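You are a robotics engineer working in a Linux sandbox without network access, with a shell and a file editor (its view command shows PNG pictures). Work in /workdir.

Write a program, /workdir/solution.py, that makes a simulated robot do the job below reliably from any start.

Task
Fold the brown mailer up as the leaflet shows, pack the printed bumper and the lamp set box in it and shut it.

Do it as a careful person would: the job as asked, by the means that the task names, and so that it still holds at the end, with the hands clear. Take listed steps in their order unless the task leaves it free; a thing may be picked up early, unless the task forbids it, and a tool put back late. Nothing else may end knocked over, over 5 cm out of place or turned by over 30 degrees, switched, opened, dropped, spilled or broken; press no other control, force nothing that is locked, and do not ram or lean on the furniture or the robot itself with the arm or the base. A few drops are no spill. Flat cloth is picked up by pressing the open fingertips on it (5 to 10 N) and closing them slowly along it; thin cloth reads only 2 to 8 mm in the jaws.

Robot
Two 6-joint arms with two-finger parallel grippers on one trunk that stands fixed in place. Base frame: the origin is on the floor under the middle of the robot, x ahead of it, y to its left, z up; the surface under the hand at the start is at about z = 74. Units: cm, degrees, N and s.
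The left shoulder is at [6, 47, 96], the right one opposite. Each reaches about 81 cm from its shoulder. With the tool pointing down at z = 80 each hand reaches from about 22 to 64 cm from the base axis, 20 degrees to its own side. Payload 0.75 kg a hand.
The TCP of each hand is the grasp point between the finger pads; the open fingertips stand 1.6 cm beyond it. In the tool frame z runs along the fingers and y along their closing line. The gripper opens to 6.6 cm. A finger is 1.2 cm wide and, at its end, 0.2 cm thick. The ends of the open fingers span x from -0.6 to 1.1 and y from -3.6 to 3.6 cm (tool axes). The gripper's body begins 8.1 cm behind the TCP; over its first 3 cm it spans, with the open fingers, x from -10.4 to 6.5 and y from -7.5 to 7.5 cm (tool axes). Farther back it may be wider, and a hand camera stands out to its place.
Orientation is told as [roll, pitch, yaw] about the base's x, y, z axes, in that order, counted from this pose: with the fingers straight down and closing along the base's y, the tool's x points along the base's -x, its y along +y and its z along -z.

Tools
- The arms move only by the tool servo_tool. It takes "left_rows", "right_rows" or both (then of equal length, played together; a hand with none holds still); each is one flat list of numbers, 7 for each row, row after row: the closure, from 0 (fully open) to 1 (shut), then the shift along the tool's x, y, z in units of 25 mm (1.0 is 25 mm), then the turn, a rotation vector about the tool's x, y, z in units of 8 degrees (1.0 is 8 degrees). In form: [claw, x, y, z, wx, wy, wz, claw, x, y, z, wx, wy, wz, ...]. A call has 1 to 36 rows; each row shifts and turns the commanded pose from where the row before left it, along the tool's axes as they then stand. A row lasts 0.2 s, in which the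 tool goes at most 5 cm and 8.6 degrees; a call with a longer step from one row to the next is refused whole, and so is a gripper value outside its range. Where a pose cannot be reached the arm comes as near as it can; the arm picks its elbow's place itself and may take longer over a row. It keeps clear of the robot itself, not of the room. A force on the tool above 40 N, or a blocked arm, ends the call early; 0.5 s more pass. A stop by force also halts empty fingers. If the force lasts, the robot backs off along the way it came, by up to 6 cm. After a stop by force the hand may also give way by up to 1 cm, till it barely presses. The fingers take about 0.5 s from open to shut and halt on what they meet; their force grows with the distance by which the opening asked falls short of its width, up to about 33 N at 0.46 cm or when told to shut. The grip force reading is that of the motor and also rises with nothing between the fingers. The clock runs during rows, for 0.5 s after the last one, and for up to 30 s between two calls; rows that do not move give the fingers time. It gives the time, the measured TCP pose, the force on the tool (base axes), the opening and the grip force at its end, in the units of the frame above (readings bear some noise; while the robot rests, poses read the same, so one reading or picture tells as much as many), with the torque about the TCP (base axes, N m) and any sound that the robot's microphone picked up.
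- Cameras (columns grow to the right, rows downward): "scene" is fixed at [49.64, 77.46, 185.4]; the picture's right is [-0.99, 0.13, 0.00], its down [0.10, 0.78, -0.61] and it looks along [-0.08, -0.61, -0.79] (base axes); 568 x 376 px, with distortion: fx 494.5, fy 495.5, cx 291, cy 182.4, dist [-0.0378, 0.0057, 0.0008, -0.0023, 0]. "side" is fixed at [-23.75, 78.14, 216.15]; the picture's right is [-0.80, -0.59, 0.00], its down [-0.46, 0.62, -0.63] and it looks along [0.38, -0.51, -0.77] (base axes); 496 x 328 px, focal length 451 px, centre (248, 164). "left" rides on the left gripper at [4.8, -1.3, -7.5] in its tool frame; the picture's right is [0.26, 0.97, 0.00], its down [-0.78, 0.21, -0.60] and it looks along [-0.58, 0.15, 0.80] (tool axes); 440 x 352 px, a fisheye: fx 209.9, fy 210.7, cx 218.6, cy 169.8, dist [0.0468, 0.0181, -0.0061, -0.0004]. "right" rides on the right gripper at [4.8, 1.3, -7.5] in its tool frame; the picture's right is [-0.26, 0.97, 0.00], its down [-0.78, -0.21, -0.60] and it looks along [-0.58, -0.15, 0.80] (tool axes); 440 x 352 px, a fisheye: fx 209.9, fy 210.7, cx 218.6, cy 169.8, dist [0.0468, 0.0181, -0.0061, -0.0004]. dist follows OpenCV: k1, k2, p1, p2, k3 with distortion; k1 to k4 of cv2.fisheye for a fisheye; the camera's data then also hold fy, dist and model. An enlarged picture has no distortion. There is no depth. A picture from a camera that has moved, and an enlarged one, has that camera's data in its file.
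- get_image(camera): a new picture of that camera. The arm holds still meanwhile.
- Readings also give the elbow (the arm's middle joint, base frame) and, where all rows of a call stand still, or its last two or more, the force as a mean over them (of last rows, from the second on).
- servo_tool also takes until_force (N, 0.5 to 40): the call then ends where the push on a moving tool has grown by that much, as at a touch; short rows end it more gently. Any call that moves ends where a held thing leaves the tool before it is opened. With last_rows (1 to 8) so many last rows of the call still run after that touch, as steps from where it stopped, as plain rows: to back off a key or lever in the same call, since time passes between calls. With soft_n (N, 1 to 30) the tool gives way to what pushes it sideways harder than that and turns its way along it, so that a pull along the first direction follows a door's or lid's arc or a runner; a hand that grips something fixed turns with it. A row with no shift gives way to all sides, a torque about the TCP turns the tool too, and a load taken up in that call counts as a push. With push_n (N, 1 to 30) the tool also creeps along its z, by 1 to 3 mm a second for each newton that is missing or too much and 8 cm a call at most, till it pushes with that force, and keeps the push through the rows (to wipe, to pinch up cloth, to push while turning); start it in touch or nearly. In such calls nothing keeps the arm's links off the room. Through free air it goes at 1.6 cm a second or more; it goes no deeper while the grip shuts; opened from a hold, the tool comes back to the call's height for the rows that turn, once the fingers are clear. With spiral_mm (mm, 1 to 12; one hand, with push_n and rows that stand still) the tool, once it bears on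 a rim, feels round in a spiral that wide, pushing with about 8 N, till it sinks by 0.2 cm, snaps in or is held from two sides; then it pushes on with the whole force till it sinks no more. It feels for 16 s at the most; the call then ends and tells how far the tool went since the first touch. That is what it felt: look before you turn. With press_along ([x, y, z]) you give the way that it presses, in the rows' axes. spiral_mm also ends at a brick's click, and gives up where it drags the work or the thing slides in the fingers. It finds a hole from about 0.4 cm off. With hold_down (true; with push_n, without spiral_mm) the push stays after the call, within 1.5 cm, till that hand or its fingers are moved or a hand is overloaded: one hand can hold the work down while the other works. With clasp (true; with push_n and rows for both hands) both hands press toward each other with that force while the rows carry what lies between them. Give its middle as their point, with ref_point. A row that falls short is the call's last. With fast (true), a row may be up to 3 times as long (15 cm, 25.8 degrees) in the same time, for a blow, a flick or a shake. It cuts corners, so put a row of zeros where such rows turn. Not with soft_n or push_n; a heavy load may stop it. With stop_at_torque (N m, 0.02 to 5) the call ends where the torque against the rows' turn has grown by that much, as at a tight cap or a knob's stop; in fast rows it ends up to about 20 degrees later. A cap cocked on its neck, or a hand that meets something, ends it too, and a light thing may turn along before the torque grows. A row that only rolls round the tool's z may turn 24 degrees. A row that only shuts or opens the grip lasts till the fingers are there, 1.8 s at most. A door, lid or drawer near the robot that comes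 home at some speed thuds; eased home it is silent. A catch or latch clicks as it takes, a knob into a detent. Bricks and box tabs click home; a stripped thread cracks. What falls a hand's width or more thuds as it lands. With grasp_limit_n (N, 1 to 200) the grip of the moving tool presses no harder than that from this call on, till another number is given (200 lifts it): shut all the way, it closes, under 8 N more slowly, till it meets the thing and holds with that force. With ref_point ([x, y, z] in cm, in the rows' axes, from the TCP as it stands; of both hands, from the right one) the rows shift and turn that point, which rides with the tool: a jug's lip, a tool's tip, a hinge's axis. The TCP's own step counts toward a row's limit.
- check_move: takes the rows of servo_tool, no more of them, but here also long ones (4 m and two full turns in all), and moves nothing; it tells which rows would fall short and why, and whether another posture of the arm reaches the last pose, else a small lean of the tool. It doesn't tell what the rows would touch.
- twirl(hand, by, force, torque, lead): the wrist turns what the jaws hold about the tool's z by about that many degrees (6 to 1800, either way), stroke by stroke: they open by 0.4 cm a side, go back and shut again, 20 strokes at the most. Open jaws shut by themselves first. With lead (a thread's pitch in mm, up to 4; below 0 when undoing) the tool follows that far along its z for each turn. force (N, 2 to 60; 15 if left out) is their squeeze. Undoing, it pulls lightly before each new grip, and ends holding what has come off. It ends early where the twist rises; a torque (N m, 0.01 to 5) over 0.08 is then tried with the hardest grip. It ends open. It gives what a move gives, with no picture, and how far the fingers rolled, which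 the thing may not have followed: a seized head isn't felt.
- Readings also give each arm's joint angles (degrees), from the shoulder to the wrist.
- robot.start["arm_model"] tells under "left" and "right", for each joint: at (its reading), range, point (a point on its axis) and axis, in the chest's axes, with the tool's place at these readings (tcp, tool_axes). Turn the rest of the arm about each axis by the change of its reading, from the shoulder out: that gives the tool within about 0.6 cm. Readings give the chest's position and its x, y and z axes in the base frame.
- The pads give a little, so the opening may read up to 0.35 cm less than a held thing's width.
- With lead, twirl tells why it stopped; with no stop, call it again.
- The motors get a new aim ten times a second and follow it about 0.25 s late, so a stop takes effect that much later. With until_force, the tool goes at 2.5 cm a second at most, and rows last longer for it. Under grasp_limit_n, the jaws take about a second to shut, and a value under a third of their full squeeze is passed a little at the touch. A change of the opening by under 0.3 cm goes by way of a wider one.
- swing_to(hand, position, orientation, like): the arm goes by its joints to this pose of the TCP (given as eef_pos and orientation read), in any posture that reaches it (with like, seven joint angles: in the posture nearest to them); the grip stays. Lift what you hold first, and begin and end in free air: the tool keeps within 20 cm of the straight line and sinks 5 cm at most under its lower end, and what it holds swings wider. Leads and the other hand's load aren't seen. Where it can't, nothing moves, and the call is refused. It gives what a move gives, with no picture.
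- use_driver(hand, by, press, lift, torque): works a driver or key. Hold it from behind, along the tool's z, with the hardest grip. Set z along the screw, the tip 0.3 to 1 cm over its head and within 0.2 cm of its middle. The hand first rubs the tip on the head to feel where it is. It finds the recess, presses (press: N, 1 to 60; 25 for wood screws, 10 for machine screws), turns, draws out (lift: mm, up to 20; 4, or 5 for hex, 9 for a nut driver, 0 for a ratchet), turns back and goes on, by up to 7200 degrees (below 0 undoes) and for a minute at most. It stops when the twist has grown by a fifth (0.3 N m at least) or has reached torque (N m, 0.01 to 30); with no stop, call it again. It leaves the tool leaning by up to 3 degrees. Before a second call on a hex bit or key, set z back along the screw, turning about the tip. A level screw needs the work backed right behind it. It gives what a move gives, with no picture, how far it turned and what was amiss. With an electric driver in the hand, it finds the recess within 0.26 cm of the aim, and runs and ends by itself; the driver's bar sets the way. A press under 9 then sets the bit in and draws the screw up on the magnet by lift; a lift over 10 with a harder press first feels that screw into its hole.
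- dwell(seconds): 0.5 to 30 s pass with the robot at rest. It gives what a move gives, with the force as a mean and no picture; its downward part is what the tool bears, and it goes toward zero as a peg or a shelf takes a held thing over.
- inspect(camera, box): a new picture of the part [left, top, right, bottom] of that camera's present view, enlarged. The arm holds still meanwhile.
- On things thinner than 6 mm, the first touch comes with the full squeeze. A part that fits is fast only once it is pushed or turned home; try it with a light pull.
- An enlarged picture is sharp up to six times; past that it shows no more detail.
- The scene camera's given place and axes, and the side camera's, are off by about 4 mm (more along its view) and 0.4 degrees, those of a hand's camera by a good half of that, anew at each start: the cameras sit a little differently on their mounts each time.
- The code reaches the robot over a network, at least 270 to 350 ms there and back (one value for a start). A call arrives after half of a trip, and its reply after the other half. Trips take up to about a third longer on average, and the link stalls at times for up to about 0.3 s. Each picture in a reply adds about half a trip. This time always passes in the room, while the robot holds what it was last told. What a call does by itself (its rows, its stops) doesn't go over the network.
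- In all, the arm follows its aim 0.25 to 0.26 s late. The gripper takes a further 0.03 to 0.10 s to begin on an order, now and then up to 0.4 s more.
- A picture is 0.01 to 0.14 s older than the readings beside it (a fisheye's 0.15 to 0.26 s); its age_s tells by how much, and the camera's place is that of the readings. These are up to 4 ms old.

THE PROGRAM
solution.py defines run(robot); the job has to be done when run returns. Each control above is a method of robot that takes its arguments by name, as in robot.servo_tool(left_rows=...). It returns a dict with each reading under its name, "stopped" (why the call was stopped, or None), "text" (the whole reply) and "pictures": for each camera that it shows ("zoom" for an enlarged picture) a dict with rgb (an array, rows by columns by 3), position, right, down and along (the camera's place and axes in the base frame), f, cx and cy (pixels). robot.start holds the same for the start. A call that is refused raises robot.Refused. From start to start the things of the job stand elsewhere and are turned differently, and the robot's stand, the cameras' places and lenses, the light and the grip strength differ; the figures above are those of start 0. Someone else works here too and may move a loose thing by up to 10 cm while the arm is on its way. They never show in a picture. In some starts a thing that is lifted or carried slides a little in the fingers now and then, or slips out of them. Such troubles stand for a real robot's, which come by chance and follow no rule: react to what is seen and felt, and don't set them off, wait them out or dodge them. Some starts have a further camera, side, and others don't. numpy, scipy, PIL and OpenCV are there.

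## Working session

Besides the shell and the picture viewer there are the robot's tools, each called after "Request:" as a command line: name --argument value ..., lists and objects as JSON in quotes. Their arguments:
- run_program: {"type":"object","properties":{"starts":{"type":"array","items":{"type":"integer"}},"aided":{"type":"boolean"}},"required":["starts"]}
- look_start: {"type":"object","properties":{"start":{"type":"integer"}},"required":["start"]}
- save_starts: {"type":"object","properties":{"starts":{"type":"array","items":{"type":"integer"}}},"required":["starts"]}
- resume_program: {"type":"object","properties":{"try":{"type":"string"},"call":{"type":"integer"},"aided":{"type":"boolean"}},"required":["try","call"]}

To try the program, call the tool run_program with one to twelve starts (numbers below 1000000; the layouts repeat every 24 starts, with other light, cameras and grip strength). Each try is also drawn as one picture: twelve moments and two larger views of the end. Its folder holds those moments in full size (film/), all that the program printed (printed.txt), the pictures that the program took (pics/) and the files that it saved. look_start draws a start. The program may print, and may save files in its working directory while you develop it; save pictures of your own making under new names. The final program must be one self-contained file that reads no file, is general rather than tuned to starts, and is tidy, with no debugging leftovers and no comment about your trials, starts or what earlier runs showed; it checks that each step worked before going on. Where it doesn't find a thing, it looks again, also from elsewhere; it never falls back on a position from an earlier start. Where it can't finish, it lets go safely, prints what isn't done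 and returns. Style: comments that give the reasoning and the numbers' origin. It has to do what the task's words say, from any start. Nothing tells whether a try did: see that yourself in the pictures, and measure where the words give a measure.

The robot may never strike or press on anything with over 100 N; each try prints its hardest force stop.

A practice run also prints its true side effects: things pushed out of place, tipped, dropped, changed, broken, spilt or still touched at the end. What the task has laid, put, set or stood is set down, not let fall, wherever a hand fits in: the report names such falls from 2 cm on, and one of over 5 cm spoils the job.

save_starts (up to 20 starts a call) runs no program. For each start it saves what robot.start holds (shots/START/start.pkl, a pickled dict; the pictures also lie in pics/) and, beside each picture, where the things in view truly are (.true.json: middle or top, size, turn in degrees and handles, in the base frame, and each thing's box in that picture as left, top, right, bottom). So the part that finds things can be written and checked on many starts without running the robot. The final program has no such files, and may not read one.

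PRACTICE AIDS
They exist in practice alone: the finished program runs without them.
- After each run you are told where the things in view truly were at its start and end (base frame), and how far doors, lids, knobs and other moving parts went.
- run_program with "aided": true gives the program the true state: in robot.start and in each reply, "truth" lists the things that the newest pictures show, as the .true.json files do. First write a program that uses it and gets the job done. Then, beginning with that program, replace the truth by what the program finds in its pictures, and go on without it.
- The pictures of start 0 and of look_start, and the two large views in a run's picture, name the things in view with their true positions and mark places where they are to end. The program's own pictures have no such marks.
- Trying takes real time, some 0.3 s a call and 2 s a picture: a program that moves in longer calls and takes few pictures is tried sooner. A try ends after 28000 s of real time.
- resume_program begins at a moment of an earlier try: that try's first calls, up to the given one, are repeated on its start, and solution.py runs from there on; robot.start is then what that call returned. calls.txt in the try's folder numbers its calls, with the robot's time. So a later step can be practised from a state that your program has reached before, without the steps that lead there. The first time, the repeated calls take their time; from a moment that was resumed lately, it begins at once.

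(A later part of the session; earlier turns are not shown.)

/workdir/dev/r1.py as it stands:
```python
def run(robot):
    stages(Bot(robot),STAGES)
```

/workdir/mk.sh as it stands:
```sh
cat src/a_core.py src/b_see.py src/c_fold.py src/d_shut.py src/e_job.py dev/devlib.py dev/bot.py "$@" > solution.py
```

```bash
cd /workdir && cat src/a_core.py src/b_see.py
```

```text
"""Folds the brown mailer as its leaflet shows, packs the printed bumper and the lamp set box in it and shuts it.

Units are cm, degrees, N and s. The mailer's frame has its origin on the table under the middle of the base panel, X toward
the lid and Y to the left. The mailer is first slid square in front of the robot, lid away, where both hands reach it alike;
so way points are written for the left hand and mirrored for the right one. At each fold one hand holds and the other folds.

A crease keeps only a little over half of a fold, so each panel is folded far past the angle at which it is to stay.
"""
import re

import cv2
import numpy as np
from scipy.spatial.transform import Rotation as Rot

# ---------------------------------------------------------------------------------------------------------------- arms

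SIDE = {'left': 1, 'right': -1}
OTHER = {'left': 'right', 'right': 'left'}
TABLE = 74.0
OPEN = 6.6
DOWN = np.diag([-1., 1., -1.])          # the tool's axes at orientation [0, 0, 0]
TIP = np.array([0.25, 0., 1.6])         # the middle of the finger ends, in the tool frame
# From the arm model: shoulder to elbow, elbow to wrist, wrist to TCP, and the angle by which the elbow is set forward.
UPPER, FORE, HAND, CRANK = 30.59, 30.0, 19.97, 11.31
# Friction makes each joint trail its command by about this much, and the shoulder sags; both are added to the commands.
PLAY = np.array([0.22, 1.15, 0.5, 0.3, 0.35, 0.3])
SAG = np.array([0., -0.2, 0., 0., 0., 0.])


def rot(axes, angles):
    return Rot.from_euler(axes, angles, degrees=True).as_matrix()


def unit(v):
    return np.asarray(v, float) / np.linalg.norm(v)


def angle_of(R):
    return np.degrees(Rot.from_matrix(R).magnitude())


def wrap(deg):
    return (deg + 180) % 360 - 180


def polar(r, deg):
    return r * np.cos(np.radians(deg)), r * np.sin(np.radians(deg))


def ik(hand, tip, R):
    """The six joint angles for a pose of the fingertips, and the wrist's distance from the shoulder."""
    s = SIDE[hand]
    w = tip - R @ TIP - HAND * R[:, 2] - [6., 47. * s, 96.]
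    azimuth, far = np.arctan2(w[1], w[0]), np.linalg.norm(w)
    d = min(far, UPPER + FORE - 1e-3)
    line = np.arctan2(np.hypot(w[0], w[1]), w[2])
    upper = line - np.arccos((UPPER**2 + d**2 - FORE**2) / (2 * UPPER * d))
    fore = line + np.arccos((FORE**2 + d**2 - UPPER**2) / (2 * FORE * d))
    wrist = Rot.from_matrix(Rot.from_euler('ZY', [azimuth, fore]).as_matrix().T @ R).as_euler('ZYZ', degrees=True)
    shoulder = np.degrees(upper) - CRANK
    return np.array([-s * np.degrees(azimuth), shoulder, np.degrees(fore) - shoulder, -s * wrist[0], wrist[1], -s * wrist[2]]), far


def fk(hand, q):
    s = SIDE[hand]
    azimuth, upper, fore = np.radians([-s * q[0], q[1] + CRANK, q[1] + q[2]])
    out, up = UPPER * np.sin(upper) + FORE * np.sin(fore), UPPER * np.cos(upper) + FORE * np.cos(fore)
    wrist = np.array([6 + out * np.cos(azimuth), 47 * s + out * np.sin(azimuth), 96 + up])
    R = Rot.from_euler('ZY', [azimuth, fore]).as_matrix() @ rot('ZYZ', [-s * q[3], q[4], -s * q[5]])
    return wrist + HAND * R[:, 2] + R @ TIP, R


def attitude(hand, heading, back, out, roll):
    s = SIDE[hand]
    return rot('ZYX', [heading, back, -s * out]) @ rot('Z', s * roll) @ DOWN


def P(x, y, z, back=0., out=0., roll=0., gap=OPEN, jaw=0):
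    """A way point for the fingertips.

    back leans the hand toward the lid and out toward its own side. At roll 0 and -180 the fingers close along Y; at -90 and
    90 they close along X, with the hand camera outward and inward. gap is the opening. The point is the middle between the
    fingers or, with jaw = 1 or -1, the pad of one of them, which then stays put while the opening changes.
    """
    return np.array([x, y, z, back, out, roll, gap, jaw], float)


class Arms:
    """Turns way points into servo rows, allowing for the arms' friction and for the errors that the cameras have shown."""

    def __init__(self, robot):
        self.robot, self.reply, self.clicks, self.carrying = robot, robot.start, 0, False
        self.origin, self.heading = np.array([35., 0., TABLE]), 0.
        # For each hand: the goal (tip, heading, back, out, roll, gap), the pose last commanded, the side of its play on
        # which each joint stands, and the errors (6 joint zeros, 3 of the shoulder's place, 6 of the camera's mount).
        self.goal, self.sent, self.slack, self.error = {}, {}, {}, {}
        for hand in SIDE:
            self.goal[hand] = np.r_[np.zeros(7), self.reply[hand + '_width']]
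            self.error[hand] = np.zeros(15)
            self.restart(hand)

    def call(self, name, **args):
        reply = getattr(self.robot, name)(**args)
        if 'left_eef_pos' in reply:
            self.reply = reply
        self.clicks += 'click' in reply['text']
        return reply

    def raw(self, hand):
        R = rot('xyz', self.reply[hand + '_orientation']) @ DOWN
        return np.array(self.reply[hand + '_eef_pos']) + R @ TIP, R

    def read(self, hand):
        """The pose of the fingertips, corrected by the arm's errors."""
        (tip, R), error = self.raw(hand), self.error[hand]
        q = ik(hand, tip, R)[0]
        (p0, R0), (p1, R1) = fk(hand, q), fk(hand, q + error[:6])
        return tip + p1 - p0 + error[6:9], R1 @ R0.T @ R

    def restart(self, hand):
        """After a stop the robot commands the measured pose, so the goal is set to it too."""
        self.sent[hand], (tip, R) = self.raw(hand), self.read(hand)
        s, g = SIDE[hand], self.goal[hand]
        back, out, roll = Rot.from_matrix(rot('Z', -g[3]) @ R @ DOWN).as_euler('YXZ', degrees=True)
        self.goal[hand] = np.r_[tip, g[3], back, -s * out, wrap(s * roll - g[6]) + g[6], g[7]]
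        self.slack[hand] = np.zeros(6)

    def settle(self, hand):
        """In free air: takes the gap between reading and goal as an error in the command last sent."""
        tip, R = self.read(hand)
        goal_tip, goal_R = self.pose(hand, self.goal[hand])
        p, sent_R = self.sent[hand]
        self.sent[hand] = p + tip - goal_tip, R @ goal_R.T @ sent_R

    def world(self, p):
        return self.origin + rot('Z', self.heading) @ np.asarray(p, float)

    def local(self, p):
        return (np.asarray(p, float) - self.origin) @ rot('Z', self.heading)

    def resolve(self, hand, p, frame=None):
        s, (origin, heading) = SIDE[hand], frame or (self.origin, self.heading)
        R = attitude(hand, heading, *p[3:6])
        tip = origin + rot('Z', heading) @ [p[0], s * p[1], p[2]] - s * p[7] * p[6] / 2 * R[:, 1]
        return np.r_[tip, heading, p[3:7]]

    def pose(self, hand, goal):
        return goal[:3], attitude(hand, *goal[3:7])

    def lag(self, hand):
        """How far the hand is held off its goal. The arm is a spring, so this tells of a touch better than the force does."""
        return rot('Z', -self.heading) @ (self.read(hand)[0] - self.goal[hand][:3]) * [1, SIDE[hand], 1]

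    def width(self, hand):
        return self.reply[hand + '_width']

    def move(self, paths, speed=12., turn=40., frame=None, **options):
        """Runs the hands' way points together, in the mailer's frame or another (origin, heading); False if it was stopped."""
        steps = {h: [] for h in paths}
        at = {h: self.goal[h] for h in paths}
        for i in range(max(len(path) for path in paths.values())):
            to = {h: self.resolve(h, path[min(i, len(path) - 1)], frame) for h, path in paths.items()}
            seconds = max(max(np.linalg.norm(d[:3]) / speed, np.linalg.norm(d[3:7]) / turn, abs(d[7]) / 10)
                          for d in (to[h] - at[h] for h in paths))
            n = max(1, int(np.ceil(seconds / 0.2 - 1e-6)))
            for h in paths:
                steps[h] += [at[h] + (to[h] - at[h]) * (j + 1) / n for j in range(n)]
            at = to
        return self.follow(steps, **options)

    def go(self, hand, path, *pace, **options):
        return self.move({hand: path}, *pace, **options)

    def both(self, path, *pace, **options):
        return self.move({hand: path for hand in SIDE}, *pace, **options)

    def step(self, hand, moves, *pace, **options):
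        """Way points (x, z, gap) counted from the hand's present goal, in its present attitude."""
        g = self.goal[hand]
        return self.go(hand, [P(x, 0, z, *g[4:7], gap) for x, z, gap in moves], *pace, frame=(g[:3], g[3]), **options)

    def follow(self, steps, **options):
        rows, step_of_row = {h: [] for h in steps}, []
        joints = {h: ik(h, self.goal[h][:3] - self.error[h][6:9], self.pose(h, self.goal[h])[1])[0] for h in steps}
        for i in range(len(next(iter(steps.values())))):
            aim = {}
            for h in steps:
                tip, R = self.pose(h, steps[h][i])
                q = ik(h, tip - self.error[h][6:9], R)[0]
                # A joint's play is taken up in the way that it turns; under 0.08 degrees a row, only in part.
                self.slack[h] = np.clip(self.slack[h] + (q - joints[h]) / 0.08, -1, 1)
                joints[h], aim[h] = q, fk(h, q - self.error[h][:6] + self.slack[h] * PLAY + SAG)
            # A row may take 5 cm and 8.6 degrees at the most.
            n = int(np.ceil(max(max(np.linalg.norm(aim[h][0] - self.sent[h][0]) / 4.6,
                                    angle_of(self.sent[h][1].T @ aim[h][1]) / 8.4, 1) for h in steps)))
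            step_of_row += [i] * n
            for h in steps:
                (p0, R0), (p1, R1) = self.sent[h], aim[h]
                twist = Rot.from_matrix(R0.T @ R1).as_rotvec() / n
                for j in range(1, n + 1):
                    p, R = self.sent[h]
                    next_p, next_R = p0 + (p1 - p0) * j / n, R0 @ Rot.from_rotvec(twist * j).as_matrix()
                    shift = R.T @ (next_p - next_R @ TIP - p + R @ TIP)
                    rows[h].append([np.clip(1 - steps[h][i][7] / OPEN, 0, 1), *(shift / 2.5), *(np.degrees(twist) / 8)])
                    self.sent[h] = next_p, next_R
                self.goal[h] = steps[h][i]
        for i in range(0, len(step_of_row), 36):
            reply = self.call('servo_tool', **{h + '_rows': [float(v) for row in rows[h][i:i + 36] for v in row] for h in rows}, **options)
            if reply['stopped'] or 'short' in reply['text']:
                for h in SIDE:
                    self.restart(h)
                # Card that slides out from between the fingers ends a call too; that is no trouble unless a thing is carried.
                slid = re.search(r'row (\d+).*left the tool', reply['stopped'] or '')
                if not slid or self.carrying:
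                    return False
                done = step_of_row[min(i + int(slid[1]), len(step_of_row)) - 1]
                return self.follow({h: path[done:] for h, path in steps.items()}, **options)
        return True

    def press(self, hand, newton):
        """Presses straight down, and keeps pressing while the other hand works."""
        along = self.sent[hand][1].T @ [0., 0., -1.]
        claw = float(np.clip(1 - self.goal[hand][7] / OPEN, 0, 1))
        self.call('servo_tool', **{hand + '_rows': [claw, 0, 0, 0, 0, 0, 0] * 8}, push_n=newton,
                  press_along=[float(v) for v in along], hold_down=True)

    def relax(self, hand):
        """Ends a press: a stop on force sets the command to the measured pose, so the load goes without a sideways jerk."""
        self.restart(hand)
        self.step(hand, [(0, -1.2, self.goal[hand][7])], 2, until_force=1)

    def wait(self, seconds):
        self.call('dwell', seconds=seconds)


# -------------------------------------------------------------------------------------------------------------- seeing

# The left half of the die line, traced from the flat mailer (card 0.3 thick). All folding paths are laid out from it.
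EDGES = {
    'front': [[(-10.9, 1.1), (-10.9, 8.5)]],
    'front ear': [[(-10.62, 8.7), (-10.62, 10.75), (-9.07, 13.15), (-5.87, 13.15)]],
    'back ear': [[(5.87, 13.15), (9.07, 13.15), (10.62, 10.75), (10.62, 8.7)]],
    'flap': [[(-5.25, 13.4), (-5.25, 14.7)], [(-4.84, 15.0), (-4.54, 20.85), (-1.0, 20.85)],
             [(1.0, 20.85), (4.54, 20.85), (4.84, 15.0)], [(5.25, 14.7), (5.25, 13.4)]],
    'lid': [[(11.8, 9.4), (12.77, 10.6), (14.16, 11.7), (15.44, 12.52), (18.46, 12.52), (20.1, 7.8)],
            [(21.0, 7.15), (23.66, 7.15), (25.3, 6.5), (25.96, 4.85), (25.96, 0.)]],
}
CREASES = {
    'base': [[(-5.15, 0.), (-5.15, 8.5)], [(5.15, 0.), (5.15, 8.5)], [(-5.0, 8.82), (-1.4, 8.82)], [(1.4, 8.82), (5.0, 8.82)]],
    'front ear': [[(-10.5, 8.5), (-5.6, 8.5)], [(-5.35, 8.9), (-5.35, 12.8)]],
    'back ear': [[(10.5, 8.5), (5.6, 8.5)], [(5.35, 8.9), (5.35, 12.8)]],
    'flap': [[(-4.8, 14.97), (4.8, 14.97)]],
    'lid': [[(10.93, 0.), (10.93, 7.7)], [(20.9, 0.), (20.9, 7.1)], [(11.4, 7.7), (20.0, 7.7)]],
    'slot': [[(-1.0, 8.13), (1.0, 8.13)]],
}
CUT, CREASE, CORNER = 0, 1, 2

# The two things as seen from above (the bumper without its thin ends), and their height.
BUMPER, LAMP = 'printed bumper', 'lamp set box'
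SIZE = {BUMPER: (10.6, 2.4), LAMP: (7.0, 4.2)}
THICK = 1.75


def chopped(a, b, normal, kind):
    """A line in pieces of about 1.6 cm: rows of middle (3), half length vector (3), normal toward the brighter side (3), kind."""
    a, b = np.array(a, float), np.array(b, float)
    n = max(1, round(np.linalg.norm(b - a) / 1.6))
    return [np.r_[a + (b - a) * (i + 0.5) / n, (b - a) / n / 2, normal, kind] for i in range(n)]


def pieces(parts=None):
    """The die line of those parts, (name, side), that still lie flat."""
    rows = []
    for kind, table in ((CUT, EDGES), (CREASE, CREASES)):
        for part, s in ((part, s) for part in table for s in (1, -1) if parts is None or (part, s) in parts):
            for line in table[part]:
                for (ax, ay), (bx, by) in zip(line, line[1:]):
                    rows += chopped([ax, s * ay, 0.3], [bx, s * by, 0.3], unit([ay - by, s * (bx - ax), 0]), kind)
    return np.array(rows).reshape(-1, 10)


def tray_lines(s):
    """The folded tray seen from side s. Light comes from above, so its upright faces are darker than all round them."""
    rows = chopped([-5, 8.9 * s, 0], [5, 8.9 * s, 0], [0, s, 0], CORNER) + chopped([-5, 8.95 * s, 6], [5, 8.95 * s, 6], [0, -s, 0], CORNER)
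    for end in (1, -1):
        rows += chopped([5.3 * end, 8.95 * s, 0.2], [5.4 * end, 8.95 * s, 5.8], [end, 0, 0], CORNER)
    rows += chopped([-4.4, -8 * s, 0.35], [4.4, -8 * s, 0.35], [0, s, 0], CORNER)
    return np.array(rows + chopped([-4.6, -8 * s, 6.1], [4.6, -8 * s, 6.1], [0, -s, 0], CORNER))


def placed(lines, origin, heading):
    R = rot('Z', heading)
    return np.c_[lines[:, :3] @ R.T + origin, lines[:, 3:6] @ R.T, lines[:, 6:9] @ R.T, lines[:, 9]]


def grid(centre, cell, n):
    offsets = np.arange(-n, n + 1) * cell
    return np.stack(np.meshgrid(centre[0] + offsets, centre[1] + offsets, [TABLE], indexing='ij'), -1)[:, :, 0]


class View:
    """One picture with its camera; points are in the base frame."""
< truncated lines 303-341 >
... (lines[:, 5] == 0)]
        rim = int(np.hypot(lines[:, 0], lines[:, 1]).max() / cell) + 2
        plan = grid(centre, cell, n + rim)
        slopes, maps, best = {}, {}, (-np.inf, None, None)
        for z in np.unique(lines[:, 2]):
            pixels = self.project(plan + [0, 0, z])
            clear = cv2.erode(self.sample(self.clear, pixels), np.ones((3, 3))) > 0.99
            slopes[z] = np.array(np.gradient(cv2.GaussianBlur(self.sample(self.light, pixels), (0, 0), 1.2))) * clear
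        for heading in headings:
            total = np.zeros((2 * n + 1, 2 * n + 1), np.float32)
            for z, line in zip(lines[:, 2], placed(lines, 0, heading)):
                key = z, int(round(np.degrees(np.arctan2(line[7], line[6])) / 15)) % 24
                if key not in maps:
                    gx, gy = slopes[z]
                    c, s = polar(1, 15 * key[1])
                    maps[key] = cv2.dilate(np.tanh((c * gx + s * gy - abs(c * gy - s * gx)) / 0.03).astype(np.float32), np.ones((3, 3)))
                i, j = np.round(line[:2] / cell).astype(int) + rim
                total += maps[key][i:i + 2 * n + 1, j:j + 2 * n + 1]
            i, j = np.unravel_index(cv2.blur(total, (3, 3)).argmax(), total.shape)
            if total[i, j] / len(lines) > best[0]:
                best = total[i, j] / len(lines), plan[i + rim, j + rim], float(heading)
        return best

    def spot(self, item, centre, reach):
        """The best match (score, centre, direction of the long side) for a thing's coloured outline within reach of centre."""
        red, green, blue = np.moveaxis(np.log(cv2.GaussianBlur(self.rgb, (0, 0), 0.7) + 6), 2, 0)
        # The bumper is yellow; the lamp set box is blue with a yellow band, and white in its print and where it glares.
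        # Colours count from that of the wood, which takes out the camera's cast.
        beyond_wood = lambda layer: layer - np.median(layer[self.clear > 0.5])
        cool = blue - (red + green) / 2
        yellow = np.clip((beyond_wood(green - blue - 1.2 * (red - green)) - 0.1) / 0.25, 0, 1) * (beyond_wood(red) > -1.2)
        # White counts only in a near search, since the leaflets farther off are white too.
        white = np.clip((beyond_wood(cool) - 0.12) / 0.12, 0, 1) * (beyond_wood(blue) > 0.2) * (reach < 20)
        blue = np.clip((beyond_wood(cool) - 0.3) / 0.25, 0, 1) * (cool > 0.05)
        corners = np.array([[1, 1], [1, -1], [-1, -1], [-1, 1]]) * SIZE[item] / 2
        axes = np.arange(0, 180, 12.)
        for cell in (0.4, 0.12):
            rim = int(8.5 / cell)
            plan = grid(centre, cell, int(reach / cell) + rim) + [0, 0, THICK / 2]
            y, w, b = (self.sample(layer, self.project(plan)) for layer in (yellow, white, blue))
            if item == LAMP:
                mixed = cv2.morphologyEx(np.max([y, w, b], 0), cv2.MORPH_CLOSE, np.ones((int(1 / cell) | 1,) * 2))
                colour = mixed * np.clip(8 * cv2.GaussianBlur(b, (0, 0), 2 / cell), 0, 1)
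            else:
                colour = y
            # Seen aslant, the sides smear the outline along the line of sight.
            smear = (cell < 0.2) * (np.asarray(centre)[:2] - self.place[:2]) / (self.place[2] - TABLE) * THICK / 2
            best = -np.inf, centre, 0.
            for axis in axes:
                outline = corners @ rot('Z', axis)[:2, :2].T
                hull = cv2.convexHull(np.round((np.r_[outline + smear, outline - smear][:, ::-1] / cell + rim) * 16).astype(np.int32))
                inside = cv2.fillConvexPoly(np.zeros((2 * rim + 1,) * 2, np.uint8), hull, 255, cv2.LINE_AA, 4) / np.float32(255)
                ring = cv2.dilate(inside, cv2.getStructuringElement(cv2.MORPH_ELLIPSE, (int(2.8 / cell) | 1,) * 2)) - inside
                score = cv2.matchTemplate(colour, inside / inside.sum() - ring / ring.sum(), cv2.TM_CCORR)
                i, j = np.unravel_index(score.argmax(), score.shape)
                if score[i, j] > best[0]:
                    best = float(score[i, j]), plan[i + rim, j + rim], axis
            centre, reach, axes = best[1], 1.5, best[2] + np.arange(-16, 17, 2.)
        return best

    def shift(self, change, pivot):
        """Turns the camera about the pivot and shifts it."""
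        R = Rot.from_rotvec(change[3:]).as_matrix()
        self.place, self.axes = pivot + R @ (self.place - pivot) + change[:3], R @ self.axes

    def evidence(self, lines, reach):
        """For each piece: how much the picture looks like it at each pixel step across it, and where that can be told."""
        middle, half, normal, crease = lines[:, :3], lines[:, 3:6], lines[:, 6:9], lines[:, 9] == CREASE
        # Of a cut edge that faces the camera, the foot is what stands out against the table.
        facing = ((self.place - middle) * normal).sum(1) > 0
        middle = middle - np.outer(facing & (lines[:, 9] == CUT), [0, 0, 0.3])
        at = self.project(middle)
        along = (self.project(middle + half) - self.project(middle - half)) / 2
        across = along[:, ::-1] * [1, -1] / (np.linalg.norm(along, axis=1)[:, None] + 1e-9)
        scale = ((self.project(middle + 0.1 * normal) - at) * across).sum(1) * 10
        across, scale = across * np.sign(scale)[:, None], abs(scale)
        steps = np.arange(-reach - 8, reach + 9.)
        strip = at[:, None, None] + steps[:, None, None] * across[:, None, None] + np.linspace(-0.9, 0.9, 7)[:, None] * along[:, None, None]
        profile, clear = self.sample(self.light, strip).mean(2), self.sample(self.clear, strip).min(2) > 0.99
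        index = np.arange(8, len(steps) - 8)
        width = np.where(crease, np.clip(np.round(0.5 * scale), 2, 8), np.clip(np.round(0.1 * scale), 1, 3)).astype(int)[:, None]
        row = np.arange(len(lines))[:, None]
        inner, here, outer = profile[row, index - width], profile[row, index], profile[row, index + width]
        red = cv2.blur(self.sample(self.red, strip).mean(2), (3, 1))
        # A cut or corner is a step in brightness (some 12 %) and redness; a crease is a dark groove (some 5 %).
        step = (outer - inner) / 0.12 + (red[:, index - 3] - red[:, index + 3]) * 45
        strength = np.where(crease[:, None], ((inner + outer) / 2 - here - 0.25 * abs(inner - outer)) / 0.05, step)
        valid = clear[row, index - width] & clear[row, index + width] & (scale[:, None] > 1.5)
        # A strong edge saturates the tanh over several pixels; its share of the nearby peak keeps it sharp.
        peak = cv2.dilate(strength, np.ones((1, 9)))
        share = np.where(peak > 1, np.clip(strength / np.maximum(peak, 1), 0.3, 1), 1)
        return np.tanh(strength) * share * valid, valid, middle, at, across

    def register(self, lines, pivot, doubt):
        """Moves the camera till the lines lie on their images.

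        Returns the move (shift, turn about the pivot), its information matrix, and the mean evidence and count of the pieces in sight.
        """
        rng, prior = np.random.default_rng(0), np.linalg.inv(doubt)
        total, cov = np.zeros(6), doubt
        for blur, reach, tries in ((4., 45, 4000), (2.5, 25, 1200), (1.2, 12, 600), (0.6, 8, 400)):
            strength, valid, middle, at, across = self.evidence(lines, reach)
            moves = [np.eye(3)[i] + 0 * middle for i in range(3)] + [np.cross(np.eye(3)[i], middle - pivot) for i in range(3)]
            slope = np.stack([((self.project(middle - 0.002 * m) - at) * across).sum(1) / 0.002 for m in moves], 1)
            gain = cv2.GaussianBlur(np.maximum(strength, -0.2).astype(np.float32), (0, 1), blur) * max(1, blur / 1.5)
            gain[:, [0, -1]] = 0
            mean, row = np.zeros(6), np.arange(len(lines))
            for _ in range(6):
                # Cross-entropy search: the best few per cent of the drawn moves give the next draw.
                trial = rng.multivariate_normal(mean, cov, tries)
                place = np.clip(np.round(trial @ slope.T).astype(int) + reach, 0, 2 * reach)
                score = gain[row, place].sum(1) - 0.25 * ((total + trial) @ prior * (total + trial)).sum(1)
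                best = trial[np.argsort(-score)[:max(25, tries // 60)]]
                mean, cov = best.mean(0), np.cov(best.T) * 1.3 + 1e-12 * np.eye(6)
            self.shift(mean, pivot)
            pivot, total = pivot + mean[:3], total + mean
            seen = valid[:, reach]
            cov = np.linalg.inv(slope[seen].T @ slope[seen] / (max(1, seen.sum()) * (0.6 * blur)**2) + 4 * prior)
        strength, valid = (table[:, 3:-3] for table in self.evidence(lines, 4)[:2])
        found = slope[strength.max(1) > 0.5]
        return total, found.T @ found / 1.5**2, strength.max(1).sum() / max(1, valid[:, 1].sum()), int(valid[:, 1].sum())


# Standard deviations of an arm's errors, sized to the stated millimetres and 2 to 6 degrees at the fingertips: joint zeros,
# shoulder place, camera place, camera turn (rad). SCATTER is what changes from posture to posture besides (cm, rad).
ARM_DOUBT = np.r_[1, 1, 1, 3, 1.5, 1.5, [0.6] * 3, [0.2] * 3, [0.005] * 3]
SCATTER = np.diag(np.r_[[0.12] * 3, [0.006] * 3]**2)


class Eyes(Arms):
    """Learns the arms' errors and the mailer's pose together (a Kalman filter) from hand camera pictures of the die line."""

    def __init__(self, robot):
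        super().__init__(robot)
        self.doubt = np.diag(np.r_[ARM_DOUBT, ARM_DOUBT, 1, 1, 2]**2)
        # How far the mailer is folded: the parts that still lie flat, boxes round those that stand, and whether it is a tray.
        self.lying = {(part, s) for part in (*EDGES, *CREASES) for s in (1, -1)}
        self.standing, self.tray = [], False

    def unsure(self, cm, deg):
        self.doubt[30:, 30:] += np.diag([cm, cm, deg])**2

    def view(self, hand, picture=None):
        view = View(picture or self.call('get_image', camera=hand)['pictures'][hand])
        (raw_tip, raw_R), (tip, R), mount = self.raw(hand), self.read(hand), self.error[hand][9:]
        turn = R @ Rot.from_rotvec(mount[3:]).as_matrix() @ raw_R.T
        view.place, view.axes = tip + turn @ (view.place - raw_tip) + R @ mount[:3], turn @ view.axes
        return view

    def fixed_views(self):
        cameras = [name for name in ('scene', 'side') if name in self.robot.start['pictures']]
        return [View(self.call('get_image', camera=name)['pictures'][name]) for name in cameras]

    def in_sight(self, view):
        """The mailer's lines that this camera should see, as far as it has been folded."""
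        eye = self.local(view.place)
        s = np.sign(eye[1])
        if self.tray:
            return tray_lines(s)
        lines = pieces(self.lying)
        for low, high in self.standing:
            ray = eye - lines[:, :3]
            ends = np.sort([(low - lines[:, :3]) / ray, (high - lines[:, :3]) / ray], 0)
            lines = lines[np.maximum(ends[0].max(1), 0) > np.minimum(ends[1].min(1), 1)]
        if len(self.standing) < 2:
            return lines
        # With both walls up, their dark feet tell more than the far flap, which the other hand hides.
        ends = (-6, 8.3) if len(self.standing) == 2 else (-5, 2)
        feet = [row for end in (1, -1) for row in chopped([5 * end, ends[0] * s, 0.3], [5 * end, ends[1] * s, 0.3], [-end, 0, 0], CORNER)]
        return np.r_[lines[lines[:, 1] * s > 0], feet]

    def match(self, hand, picture):
        """Fits the mailer to a hand's picture: quality, count of lines, the camera's move, its information and its derivatives."""
        view, (tip, R) = self.view(hand, picture), self.read(hand)
        q, first = ik(hand, tip, R)[0], 15 * (hand == 'right')
        p0, R0 = fk(hand, q)
        H = np.zeros((6, 33))
        for i in range(6):
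            p1, R1 = fk(hand, q + 0.1 * np.eye(6)[i])
            H[:, first + i] = 10 * np.r_[p1 - p0, Rot.from_matrix(R1 @ R0.T).as_rotvec()]
        H[:3, first + 6:first + 9], H[:3, first + 9:first + 12], H[3:, first + 12:first + 15] = np.eye(3), R, R
        H[:2, 30:32], H[:, 32] = -np.eye(2), -np.radians(np.r_[np.cross([0, 0, 1], tip - self.origin), 0, 0, 1])
        lines = placed(self.in_sight(view), self.origin, self.heading)
        move, information, quality, count = view.register(lines, tip, 4 * (H @ self.doubt @ H.T + SCATTER))
        return quality, count, move, information, H

    def look(self, hand, picture):
        for _ in range(3):
            quality, count, move, information, H = self.match(hand, picture)
            # Wood grain and shadows alone give a quality of up to about 0.45; the tray's strong corners give nearly 1.
            if quality < (0.8 if self.tray else 0.55) or count < 15:
                return False
            expected = H @ self.doubt @ H.T + SCATTER
            blur = SCATTER + np.linalg.inv(information + 1e-3 * np.linalg.inv(expected))
            # A change of twice its expected square (6) means that the mailer has moved, not the arm; it is then fitted anew.
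            moved = move @ np.linalg.solve(expected + blur, move) > 12
            if moved:
                self.unsure(4, 10)
            gain = self.doubt @ H.T @ np.linalg.inv(H @ self.doubt @ H.T + blur)
            change, self.doubt = gain @ move, self.doubt - gain @ H @ self.doubt
            self.error = {'left': self.error['left'] + change[:15], 'right': self.error['right'] + change[15:30]}
            self.origin, self.heading = self.origin + np.r_[change[30:32], 0], self.heading + change[32]
            if not moved:
                break
            self.unsure(1.5, 5)
        return True

    def adopt(self, guesses, pictures):
        """Takes that one of the guessed poses (origin, heading) which the hands' pictures bear out best, if any."""
        before = self.origin, self.heading, self.doubt.copy()
        self.unsure(1.5, 4)

        def support(guess):
            self.origin, self.heading = guess
            return sum(max(0, quality - 0.45) * count for quality, count, *_ in (self.match(*pair) for pair in pictures.items()))
        self.origin, self.heading = max(guesses, key=support)
        if any([self.look(*pair) for pair in pictures.items()]):
            return True
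        self.origin, self.heading, self.doubt = before
        return False

    def pictures(self, *hands):
        return {hand: self.call('get_image', camera=hand)['pictures'][hand] for hand in hands}

    def refresh(self, *hands, cm=0.6, deg=2.):
        """Brings the mailer's pose up to date; where it is not as expected, it is searched for within 14 cm."""
        pictures = self.pictures(*hands)
        self.unsure(cm, deg)
        if any([self.look(*pair) for pair in pictures.items()]):
            return True
        views = [self.view(*pair) for pair in pictures.items()] + self.fixed_views()
        guesses = [view.search(self.in_sight(view), self.origin, 14, self.heading + np.arange(-45, 46, 3.))[1:] for view in views]
        return self.adopt(guesses + [(self.origin, self.heading)], pictures)
```

```bash
cd /workdir && sh mk.sh dev/r1.py && python3 dev/mock.py 6 | tail -5
```

```text
216 roll:13   HH 2.0 cam/rail@0/2
```

Request:
run_program --starts '[4,11,17,19,20,1,2,3,15,9]' --aided true

```text
start 4: the program ran to its end; ended at 956 s after 483 calls; force stops 1, the hardest at 40 N; side effects: none; picture: runs/068_start4/film.png
truly, at the start (base frame, cm): brown mailer middle [38.9, 5.5, 74.1], turned -26.0 degrees; printed bumper middle [23.0, 27.3, 74.8], turned -154.0 degrees; brown mailer inside top [39.0, 5.8, 74.3], turned -26.0 degrees; lamp set box middle [37.7, -29.6, 74.9], turned 47.0 degrees; brown mailer right front ear middle [45.0, -6.4, 74.1], turned to -0.0 degrees (shut 90.0, open 0.0); brown mailer front wall middle [35.3, -1.7, 74.1], turned to 0.0 degrees (shut 90.0, open 0.0); brown mailer right outer wall middle [49.4, 0.3, 74.1], turned to -0.0 degrees (shut 90.0, open 0.0); brown mailer right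 wall top middle [52.3, -1.1, 74.1], turned to -0.0 degrees (shut 90.0, open 0.0); brown mailer right inner wall middle [55.1, -2.5, 74.1], turned to -0.0 degrees (shut 90.0, open 0.0); brown mailer left back ear middle [32.7, 17.3, 74.1], turned to 0.0 degrees (shut 90.0, open 0.0); brown mailer left outer wall middle [28.3, 10.6, 74.1], turned to -0.0 degrees (shut 90.0, open 0.0); brown mailer left wall top middle [25.4, 12.1, 74.1], turned to -0.0 degrees (shut 90.0, open 0.0); brown mailer left front ear middle [25.7, 3.1, 74.1], turned to -0.0 degrees (shut 90.0, open 0.0); brown mailer back wall middle [42.4, 12.7, 74.1], turned to -0.0 degrees (shut 90.0, open 0.0); brown mailer left inner wall middle [22.6, 13.5, 74.1], turned to -0.0 degrees (shut 90.0, open 0.0); brown mailer left lid wing middle [37.1, 24.1, 74.1], turned to 0.0 degrees (shut 90.0, open 0.0)
truly, at the end (base frame, cm): brown mailer middle [37.4, -0.4, 74.1], turned -86.0 degrees; printed bumper middle [36.0, -0.6, 75.1], turned -85.0 degrees; brown mailer inside top [37.8, -0.4, 74.3], turned -86.0 degrees; lamp set box middle [39.9, -2.2, 75.2], turned 94.0 degrees; brown mailer left wall top middle [36.8, 8.1, 80.0], turned to 80.6 degrees (shut 90.0, open 0.0); brown mailer left outer wall middle [36.8, 8.4, 77.1], turned to 89.6 degrees (shut 90.0, open 0.0); brown mailer left inner wall middle [36.9, 7.7, 77.2], turned to 98.6 degrees (shut 90.0, open 0.0); brown mailer right wall top middle [38.0, -8.9, 80.0], turned to 82.5 degrees (shut 90.0, open 0.0); brown mailer left lid wing middle [37.0, 7.2, 77.6], turned to 93.3 degrees (shut 90.0, open 0.0); brown mailer right front ear middle [35.0, -9.1, 76.9], turned to 89.9 degrees (shut 90.0, open 0.0); brown mailer right outer wall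 middle [38.0, -9.2, 77.1], turned to 89.6 degrees (shut 90.0, open 0.0); brown mailer right inner wall middle [38.0, -8.5, 77.2], turned to 96.7 degrees (shut 90.0, open 0.0); brown mailer right lid wing middle [38.0, -7.7, 77.6], turned to 100.0 degrees (shut 90.0, open 0.0); brown mailer lid middle [37.4, -0.4, 79.7], turned to 91.3 degrees (shut 90.0, open 0.0); brown mailer back wall middle [42.5, -0.1, 77.1], turned to 91.3 degrees (shut 90.0, open 0.0); brown mailer tuck flap middle [32.5, -0.7, 76.9], turned to 88.3 degrees (shut 90.0, open 0.0)
truly, parts that move: brown mailer right front ear turns from 90 (shut) to 0 (open) degrees: -0 at the start, -6.7 to 172 on the way, 89.9 at the end; brown mailer front wall turns from 90 (shut) to 0 (open) degrees: 0 at the start, -0.2 to 139.5 on the way, 89 at the end; brown mailer right outer wall turns from 90 (shut) to 0 (open) degrees: -0 at the start, -8 to 90.9 on the way, 89.6 at the end; brown mailer right wall top turns from 90 (shut) to 0 (open) degrees: -0 at the start, -1.1 to 97.3 on the way, 82.5 at the end; brown mailer right inner wall turns from 90 (shut) to 0 (open) degrees: -0 at the start, -0 to 106.9 on the way, 96.7 at the end; brown mailer left back ear turns from 90 (shut) to 0 (open) degrees: 0 at the start, -74.6 to 172 on the way, 89.6 at the end; brown mailer left outer wall turns from 90 (shut) to 0 (open) degrees: -0 at the start, -0.1 to 90.7 on the way, 89.6 at the end; brown mailer left wall top turns from 90 (shut) to 0 (open) degrees: -0 at the start, -0.7 to 98.2 on the way, 80.6 at the end

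start 11: the program ran to its end; ended at 682 s after 344 calls; force stops 2, the hardest at 40 N; side effects: none; picture: runs/068_start11/film.png
truly, at the start (base frame, cm): brown mailer middle [32.3, 1.4, 74.1], turned -124.0 degrees; printed bumper middle [27.7, 26.2, 74.8], turned 129.0 degrees; brown mailer inside top [32.6, 1.2, 74.3], turned -124.0 degrees; lamp set box middle [44.2, -27.2, 74.9], turned -113.0 degrees; brown mailer left wall top middle [40.6, 13.9, 74.1], turned to -0.0 degrees (shut 90.0, open 0.0); brown mailer left outer wall middle [38.8, 11.2, 74.1], turned to -0.0 degrees (shut 90.0, open 0.0); brown mailer left inner wall middle [42.4, 16.5, 74.1], turned to -0.0 degrees (shut 90.0, open 0.0); brown mailer left front ear middle [31.7, 14.7, 74.1], turned to -0.0 degrees (shut 90.0, open 0.0); brown mailer left back ear middle [44.8, 6.0, 74.1], turned to 0.0 degrees (shut 90.0, open 0.0); brown mailer front wall middle [25.6, 5.9, 74.1], turned to 0.0 degrees (shut 90.0, open 0.0); brown mailer back wall middle [39.0, -3.1, 74.1], turned to -0.0 degrees (shut 90.0, open 0.0); brown mailer left lid wing middle [51.0, 0.7, 74.1], turned to 0.0 degrees (shut 90.0, open 0.0); brown mailer right back ear middle [32.9, -11.9, 74.1], turned to 0.0 degrees (shut 90.0, open 0.0); brown mailer lid middle [45.5, -7.4, 74.1], turned to -0.0 degrees (shut 90.0, open 0.0); brown mailer right lid wing middle [40.1, -15.6, 74.1], turned to 0.0 degrees (shut 90.0, open 0.0); brown mailer right outer wall middle [25.8, -8.4, 74.1], turned to -0.0 degrees (shut 90.0, open 0.0)
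truly, at the end (base frame, cm): brown mailer middle [41.7, 1.1, 74.1], turned -91.0 degrees; printed bumper middle [52.6, 23.3, 74.9], turned 89.0 degrees; brown mailer inside top [42.1, 1.1, 74.3], turned -91.0 degrees; lamp set box middle [53.3, -22.9, 74.9], turned -89.0 degrees; brown mailer left inner wall middle [41.9, 10.6, 80.1], turned to 63.5 degrees (shut 90.0, open 0.0); brown mailer left lid wing middle [47.1, 10.8, 85.0], turned to 0.3 degrees (shut 90.0, open 0.0); brown mailer left wall top middle [42.0, 13.4, 79.1], turned to 49.4 degrees (shut 90.0, open 0.0); brown mailer front wall middle [36.4, 1.2, 77.0], turned to 88.3 degrees (shut 90.0, open 0.0); brown mailer left front ear middle [38.9, 9.3, 77.0], turned to 100.3 degrees (shut 90.0, open 0.0); brown mailer right wall top middle [41.5, -7.4, 80.0], turned to 81.4 degrees (shut 90.0, open 0.0); brown mailer left outer wall middle [41.9, 11.7, 76.5], turned to 52.0 degrees (shut 90.0, open 0.0); brown mailer left back ear middle [44.8, 9.1, 76.9], turned to 100.3 degrees (shut 90.0, open 0.0); brown mailer lid middle [46.8, 1.0, 84.9], turned to 0.5 degrees (shut 90.0, open 0.0); brown mailer right front ear middle [38.5, -7.3, 77.0], turned to 89.4 degrees (shut 90.0, open 0.0); brown mailer right inner wall middle [41.5, -7.0, 77.2], turned to 97.8 degrees (shut 90.0, open 0.0); brown mailer right outer wall middle [41.5, -7.8, 77.1], turned to 89.6 degrees (shut 90.0, open 0.0)
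truly, parts that move: brown mailer left wall top turns from 90 (shut) to 0 (open) degrees: -0 at the start, -1 to 98.5 on the way, 49.4 at the end; brown mailer left outer wall turns from 90 (shut) to 0 (open) degrees: -0 at the start, -0 to 90.7 on the way, 52 at the end; brown mailer left inner wall turns from 90 (shut) to 0 (open) degrees: -0 at the start, -0 to 109.1 on the way, 63.5 at the end; brown mailer left front ear turns from 90 (shut) to 0 (open) degrees: -0 at the start, -37.5 to 172 on the way, 100.3 at the end; brown mailer left back ear turns from 90 (shut) to 0 (open) degrees: 0 at the start, -74.8 to 172 on the way, 100.3 at the end; brown mailer front wall turns from 90 (shut) to 0 (open) degrees: 0 at the start, 0 to 139.9 on the way, 88.3 at the end; brown mailer back wall turns from 90 (shut) to 0 (open) degrees: -0 at the start, -0 to 148.1 on the way, 87.8 at the end; brown mailer left lid wing turns from 90 (shut) to 0 (open) degrees: 0 at the start, 0 to 0.4 on the way, 0.3 at the end

start 17: the program ran to its end; ended at 888 s after 429 calls; force stops 0; side effects: none; picture: runs/068_start17/film.png
truly, at the start (base frame, cm): brown mailer middle [34.3, -2.3, 74.1], turned -84.0 degrees; printed bumper middle [43.9, 26.1, 74.8], turned 50.0 degrees; brown mailer inside top [34.7, -2.2, 74.3], turned -84.0 degrees; lamp set box middle [49.0, -30.9, 74.9], turned -170.0 degrees; brown mailer left inner wall middle [32.4, 15.8, 74.1], turned to -0.0 degrees (shut 90.0, open 0.0); brown mailer left back ear middle [41.0, 9.3, 74.1], turned to 0.0 degrees (shut 90.0, open 0.0); brown mailer left wall top middle [32.7, 12.6, 74.1], turned to -0.0 degrees (shut 90.0, open 0.0); brown mailer left outer wall middle [33.1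, 9.4, 74.1], turned to -0.0 degrees (shut 90.0, open 0.0); brown mailer left lid wing middle [49.1, 9.2, 74.1], turned to 0.0 degrees (shut 90.0, open 0.0); brown mailer right inner wall middle [36.3, -20.3, 74.1], turned to -0.0 degrees (shut 90.0, open 0.0); brown mailer right wall top middle [35.9, -17.2, 74.1], turned to -0.0 degrees (shut 90.0, open 0.0); brown mailer right outer wall middle [35.6, -14.0, 74.1], turned to -0.0 degrees (shut 90.0, open 0.0); brown mailer left front ear middle [25.3, 7.6, 74.1], turned to -0.0 degrees (shut 90.0, open 0.0); brown mailer right back ear middle [43.3, -12.1, 74.1], turned to 0.0 degrees (shut 90.0, open 0.0); brown mailer right front ear middle [27.6, -13.8, 74.1], turned to -0.0 degrees (shut 90.0, open 0.0); brown mailer back wall middle [42.3, -1.4, 74.1], turned to -0.0 degrees (shut 90.0, open 0.0)
truly, at the end (base frame, cm): brown mailer middle [37.8, -0.8, 74.1], turned -88.0 degrees; printed bumper middle [36.3, -0.6, 75.1], turned -87.0 degrees; brown mailer inside top [38.2, -0.7, 74.3], turned -88.0 degrees; lamp set box middle [39.9, -2.8, 75.2], turned -88.0 degrees; brown mailer left wall top middle [37.4, 7.8, 80.0], turned to 80.3 degrees (shut 90.0, open 0.0); brown mailer left outer wall middle [37.4, 8.1, 77.1], turned to 89.6 degrees (shut 90.0, open 0.0); brown mailer right wall top middle [38.1, -9.3, 80.0], turned to 83.1 degrees (shut 90.0, open 0.0); brown mailer left inner wall middle [37.4, 7.4, 77.2], turned to 98.8 degrees (shut 90.0, open 0.0); brown mailer left front ear middle [34.5, 7.6, 76.9], turned to 89.5 degrees (shut 90.0, open 0.0); brown mailer left lid wing middle [37.6, 6.8, 77.6], turned to 95.1 degrees (shut 90.0, open 0.0); brown mailer right outer wall middle [38.1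, -9.6, 77.1], turned to 89.6 degrees (shut 90.0, open 0.0); brown mailer right inner wall middle [38.1, -8.9, 77.2], turned to 96.2 degrees (shut 90.0, open 0.0); brown mailer right lid wing middle [38.1, -8.1, 77.6], turned to 100.0 degrees (shut 90.0, open 0.0); brown mailer lid middle [37.8, -0.8, 79.7], turned to 91.3 degrees (shut 90.0, open 0.0); brown mailer tuck flap middle [32.9, -0.9, 76.9], turned to 88.3 degrees (shut 90.0, open 0.0); brown mailer front wall middle [32.6, -1.0, 77.0], turned to 89.0 degrees (shut 90.0, open 0.0)
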